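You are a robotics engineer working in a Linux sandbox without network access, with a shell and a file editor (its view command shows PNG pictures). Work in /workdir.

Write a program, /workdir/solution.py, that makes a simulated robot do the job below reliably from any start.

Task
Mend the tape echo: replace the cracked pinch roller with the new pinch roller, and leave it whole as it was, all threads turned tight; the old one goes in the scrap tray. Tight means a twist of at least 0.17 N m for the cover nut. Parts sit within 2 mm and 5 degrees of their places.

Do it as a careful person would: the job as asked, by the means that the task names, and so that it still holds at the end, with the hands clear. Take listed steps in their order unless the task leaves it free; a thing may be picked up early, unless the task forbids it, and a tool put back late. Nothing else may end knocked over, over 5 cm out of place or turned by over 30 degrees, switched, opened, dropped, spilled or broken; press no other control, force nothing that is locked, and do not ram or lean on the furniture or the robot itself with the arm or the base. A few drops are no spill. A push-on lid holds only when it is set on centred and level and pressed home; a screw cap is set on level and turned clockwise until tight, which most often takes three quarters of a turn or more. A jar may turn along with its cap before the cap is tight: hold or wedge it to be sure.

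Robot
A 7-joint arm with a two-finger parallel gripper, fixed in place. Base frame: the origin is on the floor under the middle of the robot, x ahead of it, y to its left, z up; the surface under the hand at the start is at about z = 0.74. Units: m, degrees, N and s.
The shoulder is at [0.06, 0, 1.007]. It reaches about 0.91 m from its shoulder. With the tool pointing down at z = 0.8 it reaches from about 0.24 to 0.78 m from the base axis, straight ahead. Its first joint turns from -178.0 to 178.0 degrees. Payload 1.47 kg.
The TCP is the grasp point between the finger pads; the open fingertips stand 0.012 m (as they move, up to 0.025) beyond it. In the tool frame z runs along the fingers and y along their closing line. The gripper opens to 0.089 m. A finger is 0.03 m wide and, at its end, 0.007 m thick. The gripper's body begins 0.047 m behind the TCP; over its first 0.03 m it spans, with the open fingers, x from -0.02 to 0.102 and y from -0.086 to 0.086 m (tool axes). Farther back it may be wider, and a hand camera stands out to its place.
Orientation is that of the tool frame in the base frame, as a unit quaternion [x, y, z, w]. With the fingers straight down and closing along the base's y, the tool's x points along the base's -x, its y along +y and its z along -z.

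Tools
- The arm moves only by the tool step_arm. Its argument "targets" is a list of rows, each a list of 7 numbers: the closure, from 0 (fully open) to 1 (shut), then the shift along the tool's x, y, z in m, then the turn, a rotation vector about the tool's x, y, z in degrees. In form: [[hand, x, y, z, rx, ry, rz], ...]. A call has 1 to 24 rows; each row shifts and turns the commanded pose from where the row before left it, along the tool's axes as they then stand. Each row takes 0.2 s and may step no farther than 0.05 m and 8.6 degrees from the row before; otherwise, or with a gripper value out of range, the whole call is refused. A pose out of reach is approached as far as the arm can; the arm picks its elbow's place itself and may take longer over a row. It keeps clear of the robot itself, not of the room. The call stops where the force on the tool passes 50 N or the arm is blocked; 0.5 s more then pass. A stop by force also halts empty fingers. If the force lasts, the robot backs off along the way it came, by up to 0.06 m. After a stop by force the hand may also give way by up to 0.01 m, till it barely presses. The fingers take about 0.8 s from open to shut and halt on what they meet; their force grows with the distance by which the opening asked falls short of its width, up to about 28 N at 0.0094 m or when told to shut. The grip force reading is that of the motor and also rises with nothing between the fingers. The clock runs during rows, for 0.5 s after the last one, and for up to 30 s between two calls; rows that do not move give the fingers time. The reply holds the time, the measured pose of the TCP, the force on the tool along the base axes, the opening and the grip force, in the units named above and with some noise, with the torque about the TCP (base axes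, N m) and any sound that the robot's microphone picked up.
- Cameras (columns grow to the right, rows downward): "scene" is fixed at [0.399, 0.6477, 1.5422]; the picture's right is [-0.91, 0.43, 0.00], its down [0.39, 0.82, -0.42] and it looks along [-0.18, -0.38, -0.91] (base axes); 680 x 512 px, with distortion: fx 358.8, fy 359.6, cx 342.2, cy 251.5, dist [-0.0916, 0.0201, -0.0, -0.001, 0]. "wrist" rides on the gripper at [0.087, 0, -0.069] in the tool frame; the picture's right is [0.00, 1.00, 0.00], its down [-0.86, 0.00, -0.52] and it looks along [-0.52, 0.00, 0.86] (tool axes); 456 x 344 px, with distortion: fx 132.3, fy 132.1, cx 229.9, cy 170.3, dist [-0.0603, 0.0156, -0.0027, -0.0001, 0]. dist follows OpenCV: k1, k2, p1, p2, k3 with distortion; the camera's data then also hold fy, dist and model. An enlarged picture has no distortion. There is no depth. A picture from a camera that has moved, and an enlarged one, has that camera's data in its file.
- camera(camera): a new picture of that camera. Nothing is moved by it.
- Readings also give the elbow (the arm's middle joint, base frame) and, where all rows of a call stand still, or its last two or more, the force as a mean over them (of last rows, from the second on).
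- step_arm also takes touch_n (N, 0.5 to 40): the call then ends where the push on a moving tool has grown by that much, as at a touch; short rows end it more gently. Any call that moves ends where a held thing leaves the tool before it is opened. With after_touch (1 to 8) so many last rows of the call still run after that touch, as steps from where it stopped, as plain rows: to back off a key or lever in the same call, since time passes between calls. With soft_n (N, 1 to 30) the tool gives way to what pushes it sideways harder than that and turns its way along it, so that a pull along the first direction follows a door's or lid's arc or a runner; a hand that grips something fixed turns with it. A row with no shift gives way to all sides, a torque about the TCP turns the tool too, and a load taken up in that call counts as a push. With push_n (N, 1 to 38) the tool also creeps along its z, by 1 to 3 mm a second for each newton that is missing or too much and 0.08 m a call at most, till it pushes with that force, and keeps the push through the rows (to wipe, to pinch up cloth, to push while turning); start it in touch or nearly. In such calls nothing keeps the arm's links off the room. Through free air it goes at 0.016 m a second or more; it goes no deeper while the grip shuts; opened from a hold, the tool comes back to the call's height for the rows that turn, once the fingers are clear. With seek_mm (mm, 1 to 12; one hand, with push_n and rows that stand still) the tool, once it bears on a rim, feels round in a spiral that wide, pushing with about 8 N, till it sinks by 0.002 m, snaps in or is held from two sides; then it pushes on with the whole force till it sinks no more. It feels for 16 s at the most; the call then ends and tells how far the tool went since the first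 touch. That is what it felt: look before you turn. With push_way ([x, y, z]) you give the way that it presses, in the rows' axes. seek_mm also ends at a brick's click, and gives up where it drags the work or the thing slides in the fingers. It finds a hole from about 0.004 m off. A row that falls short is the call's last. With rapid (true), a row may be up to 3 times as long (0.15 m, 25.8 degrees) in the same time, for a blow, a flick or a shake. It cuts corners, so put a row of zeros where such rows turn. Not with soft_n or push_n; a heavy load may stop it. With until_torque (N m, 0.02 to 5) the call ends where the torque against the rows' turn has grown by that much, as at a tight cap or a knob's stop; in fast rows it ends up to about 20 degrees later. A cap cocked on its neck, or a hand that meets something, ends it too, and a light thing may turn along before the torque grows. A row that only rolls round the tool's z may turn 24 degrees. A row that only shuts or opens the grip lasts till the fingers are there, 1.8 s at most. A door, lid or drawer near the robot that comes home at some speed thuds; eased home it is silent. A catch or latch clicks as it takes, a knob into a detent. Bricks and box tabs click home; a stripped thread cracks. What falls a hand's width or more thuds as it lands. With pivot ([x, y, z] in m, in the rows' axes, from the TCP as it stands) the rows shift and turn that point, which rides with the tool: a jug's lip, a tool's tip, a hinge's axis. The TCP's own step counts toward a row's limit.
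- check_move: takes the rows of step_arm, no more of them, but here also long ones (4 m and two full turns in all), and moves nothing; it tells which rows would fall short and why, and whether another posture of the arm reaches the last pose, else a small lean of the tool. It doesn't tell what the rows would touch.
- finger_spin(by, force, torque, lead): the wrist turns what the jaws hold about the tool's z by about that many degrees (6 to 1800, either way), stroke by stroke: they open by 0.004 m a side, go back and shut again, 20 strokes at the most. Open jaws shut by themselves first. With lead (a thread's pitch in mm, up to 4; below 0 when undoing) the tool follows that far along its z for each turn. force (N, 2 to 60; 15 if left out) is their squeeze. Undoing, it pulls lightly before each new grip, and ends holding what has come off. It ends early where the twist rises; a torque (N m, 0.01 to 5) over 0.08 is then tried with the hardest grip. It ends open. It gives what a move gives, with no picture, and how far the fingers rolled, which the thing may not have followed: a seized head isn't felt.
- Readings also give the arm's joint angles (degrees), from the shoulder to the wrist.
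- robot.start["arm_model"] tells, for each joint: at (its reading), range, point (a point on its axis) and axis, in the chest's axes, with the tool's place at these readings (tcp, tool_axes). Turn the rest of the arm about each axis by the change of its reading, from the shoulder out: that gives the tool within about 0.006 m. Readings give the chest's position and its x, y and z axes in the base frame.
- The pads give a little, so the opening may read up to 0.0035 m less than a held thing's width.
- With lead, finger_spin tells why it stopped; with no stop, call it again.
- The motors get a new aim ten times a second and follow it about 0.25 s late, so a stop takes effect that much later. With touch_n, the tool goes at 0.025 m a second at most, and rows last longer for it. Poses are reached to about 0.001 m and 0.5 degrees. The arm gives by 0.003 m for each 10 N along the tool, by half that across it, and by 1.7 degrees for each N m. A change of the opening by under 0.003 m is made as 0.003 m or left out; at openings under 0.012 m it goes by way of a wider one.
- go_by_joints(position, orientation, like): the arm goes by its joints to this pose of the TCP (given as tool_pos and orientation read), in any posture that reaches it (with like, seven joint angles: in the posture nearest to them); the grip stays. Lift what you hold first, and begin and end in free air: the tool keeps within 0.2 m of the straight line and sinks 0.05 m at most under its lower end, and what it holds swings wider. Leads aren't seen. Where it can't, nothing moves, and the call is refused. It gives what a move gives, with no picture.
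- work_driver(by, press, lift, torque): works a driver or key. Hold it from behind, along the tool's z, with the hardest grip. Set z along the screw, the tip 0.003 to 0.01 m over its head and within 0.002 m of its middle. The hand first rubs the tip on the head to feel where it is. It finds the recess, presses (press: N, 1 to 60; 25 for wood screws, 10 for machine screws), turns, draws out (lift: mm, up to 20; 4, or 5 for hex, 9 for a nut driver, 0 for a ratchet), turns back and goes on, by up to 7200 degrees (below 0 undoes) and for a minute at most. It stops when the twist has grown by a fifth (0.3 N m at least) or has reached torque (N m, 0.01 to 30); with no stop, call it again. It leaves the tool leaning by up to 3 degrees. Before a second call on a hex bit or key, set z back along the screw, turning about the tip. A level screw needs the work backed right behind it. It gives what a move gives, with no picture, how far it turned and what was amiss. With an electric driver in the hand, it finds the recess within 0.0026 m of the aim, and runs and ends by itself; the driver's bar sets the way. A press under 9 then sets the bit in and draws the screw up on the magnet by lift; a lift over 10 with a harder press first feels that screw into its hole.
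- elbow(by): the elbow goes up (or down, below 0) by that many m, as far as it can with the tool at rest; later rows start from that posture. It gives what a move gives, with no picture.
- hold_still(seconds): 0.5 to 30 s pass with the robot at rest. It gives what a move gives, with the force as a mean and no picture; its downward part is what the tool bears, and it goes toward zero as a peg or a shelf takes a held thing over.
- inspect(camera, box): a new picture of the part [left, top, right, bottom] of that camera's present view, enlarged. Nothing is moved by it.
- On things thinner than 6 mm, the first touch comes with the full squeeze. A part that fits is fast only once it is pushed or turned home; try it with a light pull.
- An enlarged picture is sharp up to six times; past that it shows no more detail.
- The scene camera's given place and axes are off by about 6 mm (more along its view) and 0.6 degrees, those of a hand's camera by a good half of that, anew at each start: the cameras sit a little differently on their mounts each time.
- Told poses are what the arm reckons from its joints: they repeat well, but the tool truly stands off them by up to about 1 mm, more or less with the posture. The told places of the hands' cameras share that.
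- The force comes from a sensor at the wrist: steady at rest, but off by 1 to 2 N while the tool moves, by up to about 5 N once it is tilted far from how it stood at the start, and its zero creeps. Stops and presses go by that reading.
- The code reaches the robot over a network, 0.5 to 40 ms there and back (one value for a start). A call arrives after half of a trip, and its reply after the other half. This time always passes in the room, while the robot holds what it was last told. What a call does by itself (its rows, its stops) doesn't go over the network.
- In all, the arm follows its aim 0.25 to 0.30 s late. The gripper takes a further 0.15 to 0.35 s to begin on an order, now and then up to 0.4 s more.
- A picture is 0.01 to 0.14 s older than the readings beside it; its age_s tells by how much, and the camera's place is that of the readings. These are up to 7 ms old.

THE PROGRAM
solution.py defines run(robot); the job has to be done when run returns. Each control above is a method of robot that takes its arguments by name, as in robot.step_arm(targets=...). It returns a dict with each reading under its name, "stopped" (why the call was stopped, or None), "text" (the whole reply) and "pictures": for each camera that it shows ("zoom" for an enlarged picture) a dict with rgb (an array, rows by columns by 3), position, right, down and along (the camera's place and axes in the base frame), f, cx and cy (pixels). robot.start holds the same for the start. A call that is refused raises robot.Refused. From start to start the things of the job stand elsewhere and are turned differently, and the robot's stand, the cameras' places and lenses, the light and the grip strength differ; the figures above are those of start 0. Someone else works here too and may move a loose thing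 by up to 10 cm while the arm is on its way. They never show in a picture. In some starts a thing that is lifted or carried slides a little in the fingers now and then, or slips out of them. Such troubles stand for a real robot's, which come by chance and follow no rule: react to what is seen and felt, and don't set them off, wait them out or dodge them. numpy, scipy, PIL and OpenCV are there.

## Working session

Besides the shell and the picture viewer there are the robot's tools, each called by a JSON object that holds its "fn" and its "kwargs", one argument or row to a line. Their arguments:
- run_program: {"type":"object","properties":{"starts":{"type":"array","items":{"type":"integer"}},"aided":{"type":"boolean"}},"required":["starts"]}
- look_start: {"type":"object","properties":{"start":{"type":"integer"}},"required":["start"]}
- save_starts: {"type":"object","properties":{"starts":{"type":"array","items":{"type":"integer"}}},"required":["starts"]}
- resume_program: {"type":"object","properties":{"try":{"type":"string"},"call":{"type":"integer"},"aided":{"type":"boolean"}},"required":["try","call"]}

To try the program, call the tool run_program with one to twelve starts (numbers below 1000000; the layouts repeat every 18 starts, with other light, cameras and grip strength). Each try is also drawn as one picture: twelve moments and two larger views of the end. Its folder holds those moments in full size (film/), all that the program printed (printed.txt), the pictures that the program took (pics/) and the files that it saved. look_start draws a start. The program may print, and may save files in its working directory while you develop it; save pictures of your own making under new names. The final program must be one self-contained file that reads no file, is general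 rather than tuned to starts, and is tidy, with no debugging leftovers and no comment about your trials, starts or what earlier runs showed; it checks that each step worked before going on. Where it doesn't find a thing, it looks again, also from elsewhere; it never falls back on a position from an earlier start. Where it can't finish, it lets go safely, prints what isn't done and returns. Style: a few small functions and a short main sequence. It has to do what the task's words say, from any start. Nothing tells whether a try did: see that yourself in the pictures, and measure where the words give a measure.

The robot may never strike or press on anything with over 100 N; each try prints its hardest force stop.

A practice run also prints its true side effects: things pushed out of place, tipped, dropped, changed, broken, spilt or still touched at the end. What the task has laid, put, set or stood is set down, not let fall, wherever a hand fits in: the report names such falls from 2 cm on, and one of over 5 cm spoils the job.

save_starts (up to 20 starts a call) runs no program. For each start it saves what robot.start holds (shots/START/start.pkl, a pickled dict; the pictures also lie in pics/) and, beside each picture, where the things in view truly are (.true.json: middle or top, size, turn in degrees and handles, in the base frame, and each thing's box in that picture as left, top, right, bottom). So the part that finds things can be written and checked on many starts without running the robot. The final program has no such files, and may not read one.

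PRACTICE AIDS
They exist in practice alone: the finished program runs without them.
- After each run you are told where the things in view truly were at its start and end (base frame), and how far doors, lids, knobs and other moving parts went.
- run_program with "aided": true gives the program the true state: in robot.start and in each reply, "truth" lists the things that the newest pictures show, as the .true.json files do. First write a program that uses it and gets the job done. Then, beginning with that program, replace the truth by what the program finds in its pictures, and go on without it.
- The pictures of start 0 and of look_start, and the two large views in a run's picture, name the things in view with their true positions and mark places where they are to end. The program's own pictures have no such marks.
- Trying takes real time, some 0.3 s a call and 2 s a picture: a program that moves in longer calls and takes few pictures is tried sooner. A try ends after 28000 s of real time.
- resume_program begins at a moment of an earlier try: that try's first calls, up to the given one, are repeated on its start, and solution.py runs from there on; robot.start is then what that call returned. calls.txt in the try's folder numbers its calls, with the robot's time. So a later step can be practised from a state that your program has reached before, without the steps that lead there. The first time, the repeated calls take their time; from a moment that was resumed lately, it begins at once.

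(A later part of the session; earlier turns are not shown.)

```bash
cd /workdir; ls; ls dev; ls runs | tail -20; wc -l dev/main.py; grep -n "^def \|^class \|^    def " dev/main.py
```

```text
dev
pics
runs
shots
solution.py
start0
a.png
b.png
c.png
cal.pkl
core.py
data.py
e1.py
e10.py
e11.py
e2.py
e3.py
e4.py
e5.py
e6.py
e7.py
e8.py
e9.py
ed.py
extra_res.py
inject.py
lib0.py
mA.py
main.py
main_b4box.py
main_v1.py
main_v2.py
mk.sh
mkres.py
mont.py
p1.py
rp.py
scenes0.png
scenes1.png
scenes2.png
sumlog.sh
t1.py
t10.py
t2.py
t3.py
t4.py
t5.py
t6.py
t7.py
t8.py
t9.py
tints.py
tints2.py
trace.py
u1.py
u10.py
u11.py
u12.py
u2.py
u3.py
u4.py
u5.py
u6.py
u7.py
u8.py
u9.py
v1.py
v2.py
v3.py
v4.py
v5.py
v6.py
v7.py
v8.py
vis.py
w1.py
w2.py
x1.py
x2.py
x3.py
x4.py
x5.py
x6.py
x7.py
x8.py
xflip.py
026_start14
026_start15
026_start16
026_start17
026_start9
027_start13
028_start13
029_start13
030_start16
031_start16
032_start118
032_start221
032_start324
033_start16
034_start13
035_start13
036_start13
037_start13
038_start16
039_start16
1377 dev/main.py
41:class Setback(Exception):
47:def unit(v):
51:def wrap(angle):
55:def turn(rotvec):
59:def heading(v):
63:def azimuth(p):
67:def outward(yaw, p):
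72:def slant(R):
76:def tool_axes(yaw, lean):
81:def at(xy, z):
85:def square(half, step):
90:def cell(p):
94:def depth(cells):
99:def hull(cells):
104:def widened(heights, margin):
108:def peaks(score, places, count, apart):
120:def arc(radius, z, count, spread=180):
125:def line(a, b, count):
130:def oblong(x0, x1, y0, y1, z, count, corner=0.004):
135:def drum(radius, near, far, *rings):
143:class Thing:
157:    def round(self):
160:    def rest(self, R):
165:    def placed(self, p, R, eye, shape=None):
232:def lying(tilts, step):
243:class View:
246:    def __init__(self, picture, mount):
252:    def remount(self, mount):
257:    def project(self, points):
261:    def shows(self, uv):
264:    def pixel(self, uv):
267:    def sample(self, uv, image=None):
274:    def colour(self, points):
278:    def expanse(self, points):
292:    def strokes(self, points, directions):
297:    def shares(self, points):
304:    def contrast(self, points, directions, blur):
316:    def edges(self, points, directions, reach):
331:def refine(view, thing, start, slack, axes):
333:    def pose(x):
336:    def misfit(x):
350:def best_fit(fits):
354:def match(view, thing, tries, step, slack, axes=np.eye(3)):
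364:def marked(view, mark, z):
370:    def mean(points, yaw):
386:class Arm:
389:    def __init__(self, robot):
398:    def p(self):
402:    def R(self):
406:    def yaw(self):
410:    def lean(self):
414:    def camera(self):
418:    def opening(self):
421:    def call(self, name, **arguments):
430:    def girth(self, part):
434:    def held_pose(self):
437:    def unwind(self, z):
445:    def course(self, p, yaw, lean, step, sweep=8):
456:    def rows(self, course):
461:    def still(self, count):
464:    def follow(self, course, **feel):
475:    def move(self, p, yaw=None, lean=None, step=0.02, **feel):
478:    def lower(self, p, yaw, lean, step=0.006, within=0.002):
483:    def settle(self, p, yaw, lean):
488:    def feel_down(self, z, step=0.002):
491:    def reaches(self, p, yaw, lean):
494:    def grip(self, opening):
498:    def enlarge(self, middle, zoom):
508:    def look(self, place=None, span=None):
518:def slab(x0, x1, half, z):
523:def hand_shape(opening):
532:class Bench:
535:    def __init__(self):
543:    def on_echo(self, point):
546:    def fitting_yaw(self, part):
550:    def seated(self, part):
555:    def lose(self, thing, place):
559:    def move_echo(self, pose):
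567:    def relief(self, xy, but=None):
580:    def hidden(self, eye, places):
585:    def screened(self, eye, thing, place):
590:    def map_table(self, view):
599:    def tabletop(self):
602:    def heights(self, but=None):
616:    def free_spots(self, near):
628:    def failed(self, place):
632:    def doubt(self, thing, place):
642:    def has_tint(self, view, thing, pose):
651:def glide(arm, bench, p, yaw=None, lean=0):
672:def hover(arm, bench, place, height, yaw=None):
680:def vantages(arm, bench, thing, place):
687:def overlook(arm, bench, thing, place):
695:def sight(view, thing, guess, rise=0.0004, reach=None, trust=0.04):
712:def sight_round(view, thing, guess, rise, reach, trust):
714:    def best(attitudes, tip):
732:def recognise(view, bench, thing, guess, rise=0.0004, trust=0.04):
742:def examine(arm, bench, thing, guess, within=0.03):
755:def suspects(arm, bench, thing):
770:def likeliest(bench, part, views, ground, attitudes):
787:def nearby(arm, bench, part):
795:def changes(arm, bench, thing):
812:def pin_down(arm, bench, thing, pose):
836:def likeliest_of(arm, bench, thing, guesses, standard):
852:def search(arm, bench, thing):
869:def survey(arm, bench):
877:def find(arm, bench, thing):
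891:def find_echo(arm, bench):
907:def check_echo(arm, bench):
909:    def seen(span, reach):
926:def check_hold(arm):
933:    def best(reach, slides, tips, slack):
951:def gap_for(part):
955:def hindrances(bench, part):
957:    def hindrance(stance):
974:def best_stance(arm, bench, part, stances):
985:def overhang(offset, lean):
991:def grip_offset(height, lean=0, x=0.0):
996:def hold_on(part, R, yaw, lean, offset):
1005:def along_cover(bench, pose):
1011:def well_held(hold):
1015:def settles_at(inclination):
1021:def landings(part, hold):
1031:def grips(bench, part):
1047:def loose_grips(part, middle, R, yaws):
1061:def let_go(hold, yaw, lean):
1067:def placings(bench, part, hold, places, yaws):
1081:def reach_for(arm, bench, part):
1102:def take(arm, bench, part):
1121:def unscrew(arm):
1129:def set_down(arm, bench, places, yaws=range(0, 360, 15)):
1147:def park(arm, bench, on_perch):
1155:def fetch(arm, bench, part):
1166:def fit(arm, bench, part):
1191:def confirm_seated(arm, bench, part):
1200:def touch_top(arm, top, margin):
1212:def get_bearings(arm, bench):
1228:def calibrate(arm, bench):
1242:    def misfit(x, z):
1258:def lay_aside(arm, bench, part):
1270:def in_tray(bench, part):
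1275:def scrap(arm, bench, part):
1287:def put_back(arm, bench, part):
1292:def press_on(arm, bench, cap):
1309:def screw_on(arm, bench, nut):
1324:def stand_clear(arm, bench):
1332:def back_off(arm, bench):
1343:def persist(arm, bench, step, *things):
1370:def run(robot):
```

```bash
cd /workdir; sed -n 1,385p dev/main.py
```

```text
"""Replace the pinch roller of a tape echo.

Things are found by matching their outlines in the wrist camera's pictures, and
set down or fitted by touch. A step that goes amiss looks for its part anew.
Lengths are in metres, angles in degrees, heights of things above the table.
"""
from collections import Counter, namedtuple
from contextlib import suppress
from dataclasses import dataclass
from itertools import combinations, product

import cv2
import numpy as np
from scipy.optimize import least_squares
from scipy.spatial.transform import Rotation

UP = np.array([0.0, 0.0, 1.0])
SHOULDER = np.array([0.06, 0.0, 1.007])
WRIST, WRIST_REACH = 0.25, 0.69         # wrist behind the TCP, and from the shoulder
FULL_OPENING = 0.0888
FINGERTIP, HALF_FINGER = 0.0249, 0.015  # tip beyond the TCP when gripping; half its width
SHUT_TIP, SHALLOW = 0.0243, 0.0235      # tip beyond the TCP when shut; a part's middle in the shallowest grip
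OVERLOOK, SURVEY, LOOKOUT = 0.175, 0.24, 0.36   # heights of the TCP for a view of a part, the echo, the table
TALLEST, CLEARANCE = 0.28, 0.012        # height allowed for what is not known; room kept on the way
CROWDING = ((0, 50), (0.004, 8), (0.008, 4), (0.016, 2), (0.032, 1))   # cost of coming so near to something
LIKENESS = 0.45                         # least quality of a match
SCREENED = 0.15                         # share of a part that may be hidden in a view of it
LEANS = (-30, 54)                       # of the hand, that keep it clear of the table
ASIDE = np.linspace(-0.0115, 0.0115, 9)  # of a small part from the middle of the fingers
TWIST = 0.28                            # N m, for the cover nut
CELL = 0.004
PLAN = np.stack(np.meshgrid(*[np.arange(-0.9, 1.0, CELL)] * 2, indexing="ij"), -1)

Pose = namedtuple("Pose", "p R")
Stance = namedtuple("Stance", "middle yaw lean offset")     # of the hand about a part's middle
# A held part's middle in the tool's axes, the lean that sets it upright and, if it is held by
# its faces rather than its rim, the way that its top looks along the closing line.
Hold = namedtuple("Hold", "offset tilt facing", defaults=[0])


class Setback(Exception):
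    """The step at hand went amiss and has to begin anew."""


# ---------------------------------------------------------------- geometry

def unit(v):
    return v / (np.linalg.norm(v, axis=-1, keepdims=True) + 1e-12)


def wrap(angle):
    return (angle + 180) % 360 - 180


def turn(rotvec):
    return Rotation.from_rotvec(rotvec, degrees=True).as_matrix()


def heading(v):
    return np.degrees(np.arctan2(v[1], v[0]))


def azimuth(p):
    return heading(p[:2] - SHOULDER[:2])


def outward(yaw, p):
    """Of a yaw and its opposite, the one that points away from the robot at p."""
    return yaw if abs(wrap(yaw - azimuth(p))) <= 90 else yaw + 180


def slant(R):
    return np.degrees(np.arccos(np.clip(R[2, 2], -1, 1)))


def tool_axes(yaw, lean):
    """Fingers down and closing level, the camera's side toward `yaw` and raised by `lean`."""
    return turn(yaw * UP) @ np.diag([1.0, -1.0, -1.0]) @ turn([0, lean, 0])


def at(xy, z):
    return np.concatenate([xy[..., :2], np.broadcast_to(z, xy.shape[:-1])[..., None]], -1)


def square(half, step):
    side = np.arange(-half, half + step / 2, step)
    return at(np.stack(np.meshgrid(side, side), -1).reshape(-1, 2), 0.0)


def cell(p):
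    return tuple(np.moveaxis(np.clip(np.rint((p[..., :2] - PLAN[0, 0]) / CELL), 0, len(PLAN) - 1).astype(int), -1, 0))


def depth(cells):
    """How far inside the marked region of the plan each cell lies."""
    return CELL * cv2.distanceTransform(cells.astype(np.uint8), cv2.DIST_L2, 5)


def hull(cells):
    corners = cv2.convexHull(cv2.findNonZero(cells.astype(np.uint8)))
    return cv2.fillConvexPoly(np.zeros(cells.shape, np.uint8), corners, 1) > 0


def widened(heights, margin):
    return cv2.dilate(heights, cv2.getStructuringElement(cv2.MORPH_ELLIPSE, (2 * round(margin / CELL) + 1,) * 2))


def peaks(score, places, count, apart):
    """Indices of the best scores whose places lie apart."""
    score, best = score.copy(), []
    while len(best) < count and np.isfinite(score).any():
        best.append(np.argmax(score))
        score[np.linalg.norm(places - places[best[-1]], axis=-1) < apart] = -np.inf
    return best


# ---------------------------------------------------------------- the things
# An outline is an array of rows: a point on an edge, and the edge's direction there.

def arc(radius, z, count, spread=180):
    a = np.radians(spread * ((2 * np.arange(count) + 1) / count - 1))
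    return np.stack([radius * np.cos(a), radius * np.sin(a), z + 0 * a, -np.sin(a), np.cos(a), 0 * a], -1)


def line(a, b, count):
    a, b = np.array(a, float), np.array(b, float)
    return np.array([[*(a + (b - a) * (i + 0.5) / count), *unit(b - a)] for i in range(count)])


def oblong(x0, x1, y0, y1, z, count, corner=0.004):
    return np.vstack([line((x0 + corner, y, z), (x1 - corner, y, z), 2 * count) for y in (y0, y1)]
                     + [line((x, y0 + corner, z), (x, y1 - corner, z), count) for x in (x0, x1)])


def drum(radius, near, far, *rings):
    """A round part as an eye on its +x side sees it, with rings (radius, z) on the near face."""
    return np.vstack([arc(radius, near, 30), arc(radius, far, 10, 75)]
                     + [line((0, y, near), (0, y, far), 3) for y in (radius, -radius)]
                     + [arc(*ring, 20 // len(rings)) for ring in rings])


@dataclass(eq=False)
class Thing:
    name: str
    span: float                 # width of the view that shows it well
    top: np.ndarray             # outline from above
    under: np.ndarray = None    # outline from below, for round parts; its last ring tells it from the top
    width: float = 0.0
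    height: float = 0.0
    tint: str = None
    seat: tuple = None          # its middle when in place, in the echo's axes
    perch: tuple = None         # where it waits meanwhile: on the tape window, or on the cover there
    proud: float = 0.0          # how far above its seat it rests until pressed or turned home
    faint: float = 0.0          # how much weaker its outline may be, as it mirrors what is round it

    @property
    def round(self):
        return self.under is not None

    def rest(self, R):
        """Height of the middle above what the thing lies on."""
        angle = np.radians(slant(R))
        return (self.height * abs(np.cos(angle)) + self.width * np.sin(angle)) / 2

    def placed(self, p, R, eye, shape=None):
        """Points and directions of the outline that faces the eye, at one or many places."""
        outline = self.top
        if self is COVER:       # its rim is seen below the walls that face the eye
            rim = outline[np.abs(outline[:, :2]).max(1) > 0.01]
            walls = rim[:, :3] * (1 - rim[:, 3:]) * (1, 1, 0)
            rim[(((eye - p).reshape(-1, 3).mean(0) @ R - rim[:, :3]) * walls).sum(1) > 0, 2] -= self.height
            outline = np.vstack([outline, rim])
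        if self.round:
            facing = np.mean(unit(eye - p) @ R[:, 2])
            outline, axis = (self.top, R[:, 2]) if facing > 0 else (self.under, -R[:, 2])
            if self is NUT and abs(facing) < 0.4:
                outline = NUT_ASIDE[int(facing < 0)]
            side = unit(np.cross(axis, eye - p))
            R = np.stack([np.cross(side, axis), side, axis + 0 * side], -1)
        outline, axes = outline if shape is None else shape, np.swapaxes(R, -1, -2)
        return p[..., None, :] + outline[:, :3] @ axes, outline[:, 3:] @ axes


# The echo's axes stand on the table under its stud, x along the cover and y to the rear.
SPINDLE = (0.0502, -0.006)
ECHO_BLOCKS = [                 # x from, to, y from, to, top
    (-0.025, 0.085, -0.06, -0.04, 0.045),       # knobs
    (-0.124, 0.124, -0.045, 0.117, 0.0655),     # deck
    (-0.081, 0.081, -0.024, 0.024, 0.069),      # plate
    (-0.099, 0.099, 0.047, 0.105, 0.074),       # window
    (-0.068, -0.015, -0.001, 0.017, 0.088),     # heads
    (0.046, 0.054, -0.010, 0.012, 0.1),         # spindle and capstan
    (-0.004, 0.004, -0.004, 0.004, 0.121)]      # stud
TRAY_BLOCKS = [(-0.05, 0.05, -0.043, 0.043, 0.026), (-0.044, 0.044, -0.037, 0.037, 0.004)]
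COVER_BLOCK = (-0.085, 0.085, -0.028, 0.028)
DECK = oblong(-0.118, 0.118, -0.038, 0.1123, 0.0655, 10)
PLATE = oblong(-0.0811, 0.0811, -0.0234, 0.0252, 0.0688, 8)
WINDOW = oblong(-0.099, 0.099, 0.0485, 0.105, 0.074, 6)
ROLLER_FACE = drum(0.01145, 0.0068, -0.0068, (0.00524, 0.0071), (0.00326, 0.0071))
HUES = np.float32([[1, 0, 0], [-1, -1, 1], [0, 1, 0]])
TINTS = {"black": ((-0.15, -0.42), (0.17, 0.15)), "steel": ((-0.3, -0.45), (0.22, 0.4)),   # least and most
         "orange": ((0.1, -0.8), (0.85, -0.05)), "brass": ((-0.1, -2), (0.45, -0.35)),       # red and blue
         "blue": ((-0.6, 0.08), (-0.1, 0.6)), "red": ((0.4, -0.5), (1.8, 0.1))}

ECHO = Thing("tape echo", 0.26, np.vstack([DECK, WINDOW, oblong(*COVER_BLOCK, 0.108, 8)]))
ECHO_FRONT = Thing("tape echo", 0.25, np.vstack([DECK[DECK[:, 1] < 0.04], PLATE[PLATE[:, 1] < 0.025]]))
ECHO_REAR = Thing("tape echo", 0.25, np.vstack([DECK[DECK[:, 1] > 0.0], WINDOW]))
TRAY = Thing("scrap tray", 0.18, oblong(-0.0505, 0.0505, -0.043, 0.043, 0.023, 8, 0.012), tint="red")
COVER = Thing("head cover", 0.22, np.vstack([oblong(*COVER_BLOCK, 0.021, 10), arc(0.0037, 0.021, 8)]),
              None, 0.056, 0.042, "blue", (0, 0, 0.087), (0, 0.084, 0.074))
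NUT = Thing("cover nut", 0.09, drum(0.0116, 0.007, -0.0026, (0.00326, 0.007)),
            drum(0.0116, 0.0026, -0.007, (0.00326, 0.007), (0.0065, 0.007)),
            0.023, 0.014, "brass", (0, 0, 0.115), (-0.035, 0.083, 0.074), 0.006)
NUT_ASIDE = [np.vstack([drum(0.0116, near, near - 0.0096), arc(0.0065, end, 12, 80)]        # with the collar in view
                       + [line((0, y, end), (0, y, 0.4 * end), 4) for y in (0.0065, -0.0065)])
             for near, end in ((0.007, -0.007), (0.0026, 0.007))]
CAP = Thing("roller cap", 0.09, drum(0.0093, 0.0047, -0.0053, (0.0068, 0.0055)),
            drum(0.0093, 0.0053, -0.0047, (0.0032, 0.0053)),
            0.019, 0.011, "steel", (*SPINDLE, 0.096), (0.05, 0.08, 0.116), 0.0015, 0.07)
OLD_ROLLER = Thing("cracked roller", 0.09, ROLLER_FACE, ROLLER_FACE, 0.023, 0.014, "orange", (*SPINDLE, 0.083))
NEW_ROLLER = Thing("new roller", 0.09, ROLLER_FACE, ROLLER_FACE, 0.023, 0.014, "black", (*SPINDLE, 0.083))

# A mark is a hue (weights of red, green and blue), the points that have it and those that lack it.
COVER_MARK = ((-1, 0, 1), [oblong(x, x + 0.05, -0.016, 0.016, 0, 5, 0) for x in (-0.075, 0.025)],
              [arc(0.004, 0, 8), oblong(-0.105, 0.105, -0.06, 0.06, 0, 12, 0)])
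MARKS = {ECHO: COVER_MARK,
         COVER: (*COVER_MARK[:2], COVER_MARK[2][1:]),
         TRAY: ((1, -1, 0), [arc(0.02, 0, 12), oblong(-0.04, 0.04, -0.033, 0.033, 0, 5, 0)],
                [oblong(-0.07, 0.07, -0.062, 0.062, 0, 8, 0)])}


def lying(tilts, step):
    return [turn(yaw * UP) @ turn([0, tilt, 0]) for tilt in tilts for yaw in range(0, 360, step)]


UPRIGHT, UPSIDE_DOWN, ON_EDGE = lying([0], 360), lying([180], 360), lying([90], 20)
ASKEW = [(0, 0), (0, -8), (0, 8), (-18, 0), (18, 0), (-36, 0), (36, 0)]     # roll and pitch of a fallen cover
LEANING = lying([25, 55, 125, 155], 36)


# ---------------------------------------------------------------- seeing

class View:
    """A picture without distortion, its camera corrected by the error of the mount."""

    def __init__(self, picture, mount):
        self.rgb = picture["rgb"].astype(np.float32)
        self.f, self.centre = picture["f"], np.array([picture["cx"], picture["cy"]])
        self.told = np.array(picture["position"]), np.array([picture[k] for k in ("right", "down", "along")])
        self.remount(mount)

    def remount(self, mount):
        eye, axes = self.told
        self.eye, self.axes = eye + mount[:3] @ axes, turn(mount[3:]) @ axes
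        return self

    def project(self, points):
        v = (points - self.eye) @ self.axes.T
        return self.centre + self.f * v[..., :2] / np.maximum(v[..., 2:], 1e-3)

    def shows(self, uv):
        return ((uv > 1) & (uv < np.array(self.rgb.shape[1::-1]) - 2)).all(-1)

    def pixel(self, uv):
        return tuple(np.moveaxis(np.clip(np.rint(uv[..., ::-1]), 0, np.array(self.rgb.shape[:2]) - 1).astype(int), -1, 0))

    def sample(self, uv, image=None):
        count = uv.size // 2
        flat = np.resize(np.clip(uv, -9, 9999).astype(np.float32), (count // 1024 + 1, 1024, 2))
        out = cv2.remap(self.rgb if image is None else image, flat, None, cv2.INTER_LINEAR,
                        borderMode=cv2.BORDER_REPLICATE)
        return out.reshape(-1, 3)[:count].reshape(*uv.shape[:-1], 3)

    def colour(self, points):
        """Logarithms of red over green, blue over green, and green."""
        return np.log(self.sample(self.project(points)) + 6) @ HUES

    def expanse(self, points):
        """The pixels of the even surface, lit or shaded, on which most of these points lie."""
        uv = self.project(points)
        seeds = self.pixel(uv[self.shows(uv)])
        colour = cv2.GaussianBlur(np.log(self.rgb + 6) @ HUES, (0, 0), 0.8)
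        if len(seeds[0]) < len(points) / 2:
            return np.zeros(colour.shape[:2], bool)
        change = np.linalg.norm(np.concatenate(np.gradient(colour * (3, 1.5, 1), axis=(0, 1)), -1), axis=-1)
        red, blue, light = np.moveaxis(cv2.GaussianBlur(colour, (0, 0), 1.5) - np.median(colour[seeds], 0), -1, 0)
        even = (change < 0.035 + 1.3 * np.median(change[seeds])) & (np.hypot((red + 0.05 * light) / 0.08, (blue - 0.1 * light) / 0.115) < 1)
        count, patches = cv2.connectedComponents(cv2.morphologyEx(even.astype(np.uint8), cv2.MORPH_OPEN, None), None, 4)
        chosen = np.bincount(patches[seeds], minlength=count) > 0.04 * len(seeds[0])
        return cv2.morphologyEx((chosen[patches] & (patches > 0)).astype(np.uint8), cv2.MORPH_CLOSE, None) > 0

    def strokes(self, points, directions):
        uv = self.project(points)
        along = unit(self.project(points + 1e-4 * directions) - uv)
        return uv, along, along[..., ::-1] * [1, -1]

    def shares(self, points):
        """Each point's share of an outline: less where many crowd together in the picture."""
        uv = self.project(points.reshape(-1, *points.shape[-2:]).mean(0))
        apart = np.linalg.norm(uv[:, None] - uv, axis=-1)
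        room = 1 / np.exp(-(apart / (0.08 * apart.max() + 1e-6)) ** 2).sum(1)
        return room / room.sum()

    def contrast(self, points, directions, blur):
        """From 0 to 1: how much the colour changes across each outline rather than along it."""
        image = cv2.GaussianBlur(self.rgb, (0, 0), blur)
        uv, along, across = self.strokes(points, directions)

        def step(way):
            a, b = self.sample(uv + blur * way, image), self.sample(uv - blur * way, image)
            return np.linalg.norm(a - b, axis=-1) / (40 + (a + b).mean(-1))

        excess = np.maximum(step(across) - step(along), 0)
        return (excess / (excess + 0.06) * self.shows(uv)) @ self.shares(points)

    def edges(self, points, directions, reach):
        """For each point of an outline: the edge nearby, its normal and how distinct it is."""
        uv, along, across = self.strokes(points, directions)
        steps = np.linspace(-1, 1, 21)
        normal = across[:, None]
        probes = [uv[:, None] + reach * steps[:, None] * normal + k * along[:, None] for k in (-1.5, 0, 1.5)]
        rise = np.linalg.norm(np.mean([self.sample(q + normal) - self.sample(q - normal) for q in probes], 0), axis=-1)
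        peak = (rise[:, 1:-1] >= rise[:, :-2]) & (rise[:, 1:-1] >= rise[:, 2:])
        best = 1 + np.argmax(peak * rise[:, 1:-1] * np.exp(-2 * steps[1:-1] ** 2), 1)
        a, b, c = (rise[np.arange(len(uv)), best + k] for k in (-1, 0, 1))
        shift = steps[best] + 0.1 * np.clip(0.5 * (a - c) / np.minimum(a - 2 * b + c, -1e-6), -1, 1)
        weight = b ** 2 / (b ** 2 + (4 + 0.08 * self.sample(uv).mean(-1)) ** 2)
        return uv + reach * shift[:, None] * across, across, weight * self.shows(uv) * peak.any(1)


def refine(view, thing, start, slack, axes):
    """Draw an outline onto the edges nearby; slack says how freely it shifts and turns in these axes."""
    def pose(x):
        return Pose(start.p + axes @ (x * slack)[:3], turn(axes @ (x * slack)[3:]) @ start.R)

    def misfit(x):
        return ((view.project(thing.placed(*pose(x), view.eye)[0]) - uv) * normal).sum(-1)

    x = np.zeros(6)
    for reach in (9, 7, 5, 3, 3):
        uv, normal, weight = view.edges(*thing.placed(*pose(x), view.eye), reach)
        for _ in range(3):
            error = misfit(x)
            slope = np.stack([(misfit(x + 1e-3 * e) - error) / 1e-3 for e in np.eye(6)])
            trust = 0.3 * weight / (1 + (error / (0.3 * reach)) ** 2)
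            x = x - np.linalg.solve((slope * trust) @ slope.T + np.eye(6), slope @ (trust * error) + x)
    return pose(x), weight * np.exp(-misfit(x) ** 2 / 2) @ view.shares(thing.placed(*pose(x), view.eye)[0])


def best_fit(fits):
    return max(fits, key=lambda fit: fit[1])


def match(view, thing, tries, step, slack, axes=np.eye(3)):
    """The best pose near any of the tries (places `step` apart, axes), and its quality from 0 to 1."""
    blur = max(1.2, 0.6 * step * view.f / np.linalg.norm(tries[0][0].mean(0) - view.eye))
    scores = [view.contrast(*thing.placed(places, R, view.eye), blur) for places, R in tries]
    starts = [(score[i], Pose(places[i], R)) for score, (places, R) in zip(scores, tries)
              for i in peaks(score, places, 1 + 3 // len(tries), 1.5 * step)]
    best = sorted(starts, key=lambda start: -start[0])[:4]
    return best_fit(refine(view, thing, pose, slack, axes) for _, pose in best)


def marked(view, mark, z):
    """The poses at which a mark stands out most on the plane at this height."""
    hue, having, lacking = mark
    uv, places, yaws = view.project(at(PLAN, z)), at(PLAN, z).reshape(-1, 3), range(0, 180, 10)
    plan = np.log(view.sample(uv) + 6) @ np.float32(hue)

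    def mean(points, yaw):
        kernel = np.zeros((81, 81), np.float32)
        cells = np.rint(points[:, :3] @ turn(yaw * UP)[:2].T / CELL + 40).astype(int)
        np.add.at(kernel, tuple(cells.T), 1 / len(points))
        return cv2.filter2D(plan, -1, kernel).ravel()

    score = np.array([np.min([mean(group, yaw) for group in having], 0)
                      - np.max([mean(group, yaw) for group in lacking], 0) for yaw in yaws])
    ahead = view.shows(uv) & (PLAN[..., 0] > 0) & (np.abs(np.linalg.norm(PLAN, axis=-1) - 0.6) < 0.35)
    best = np.where(ahead.ravel(), score.max(0), -9)
    return [Pose(places[i], turn(yaws[score[:, i].argmax()] * UP))
            for i in peaks(best, places, 2, 0.06) if best[i] > 0.4]


# ---------------------------------------------------------------- the arm
```

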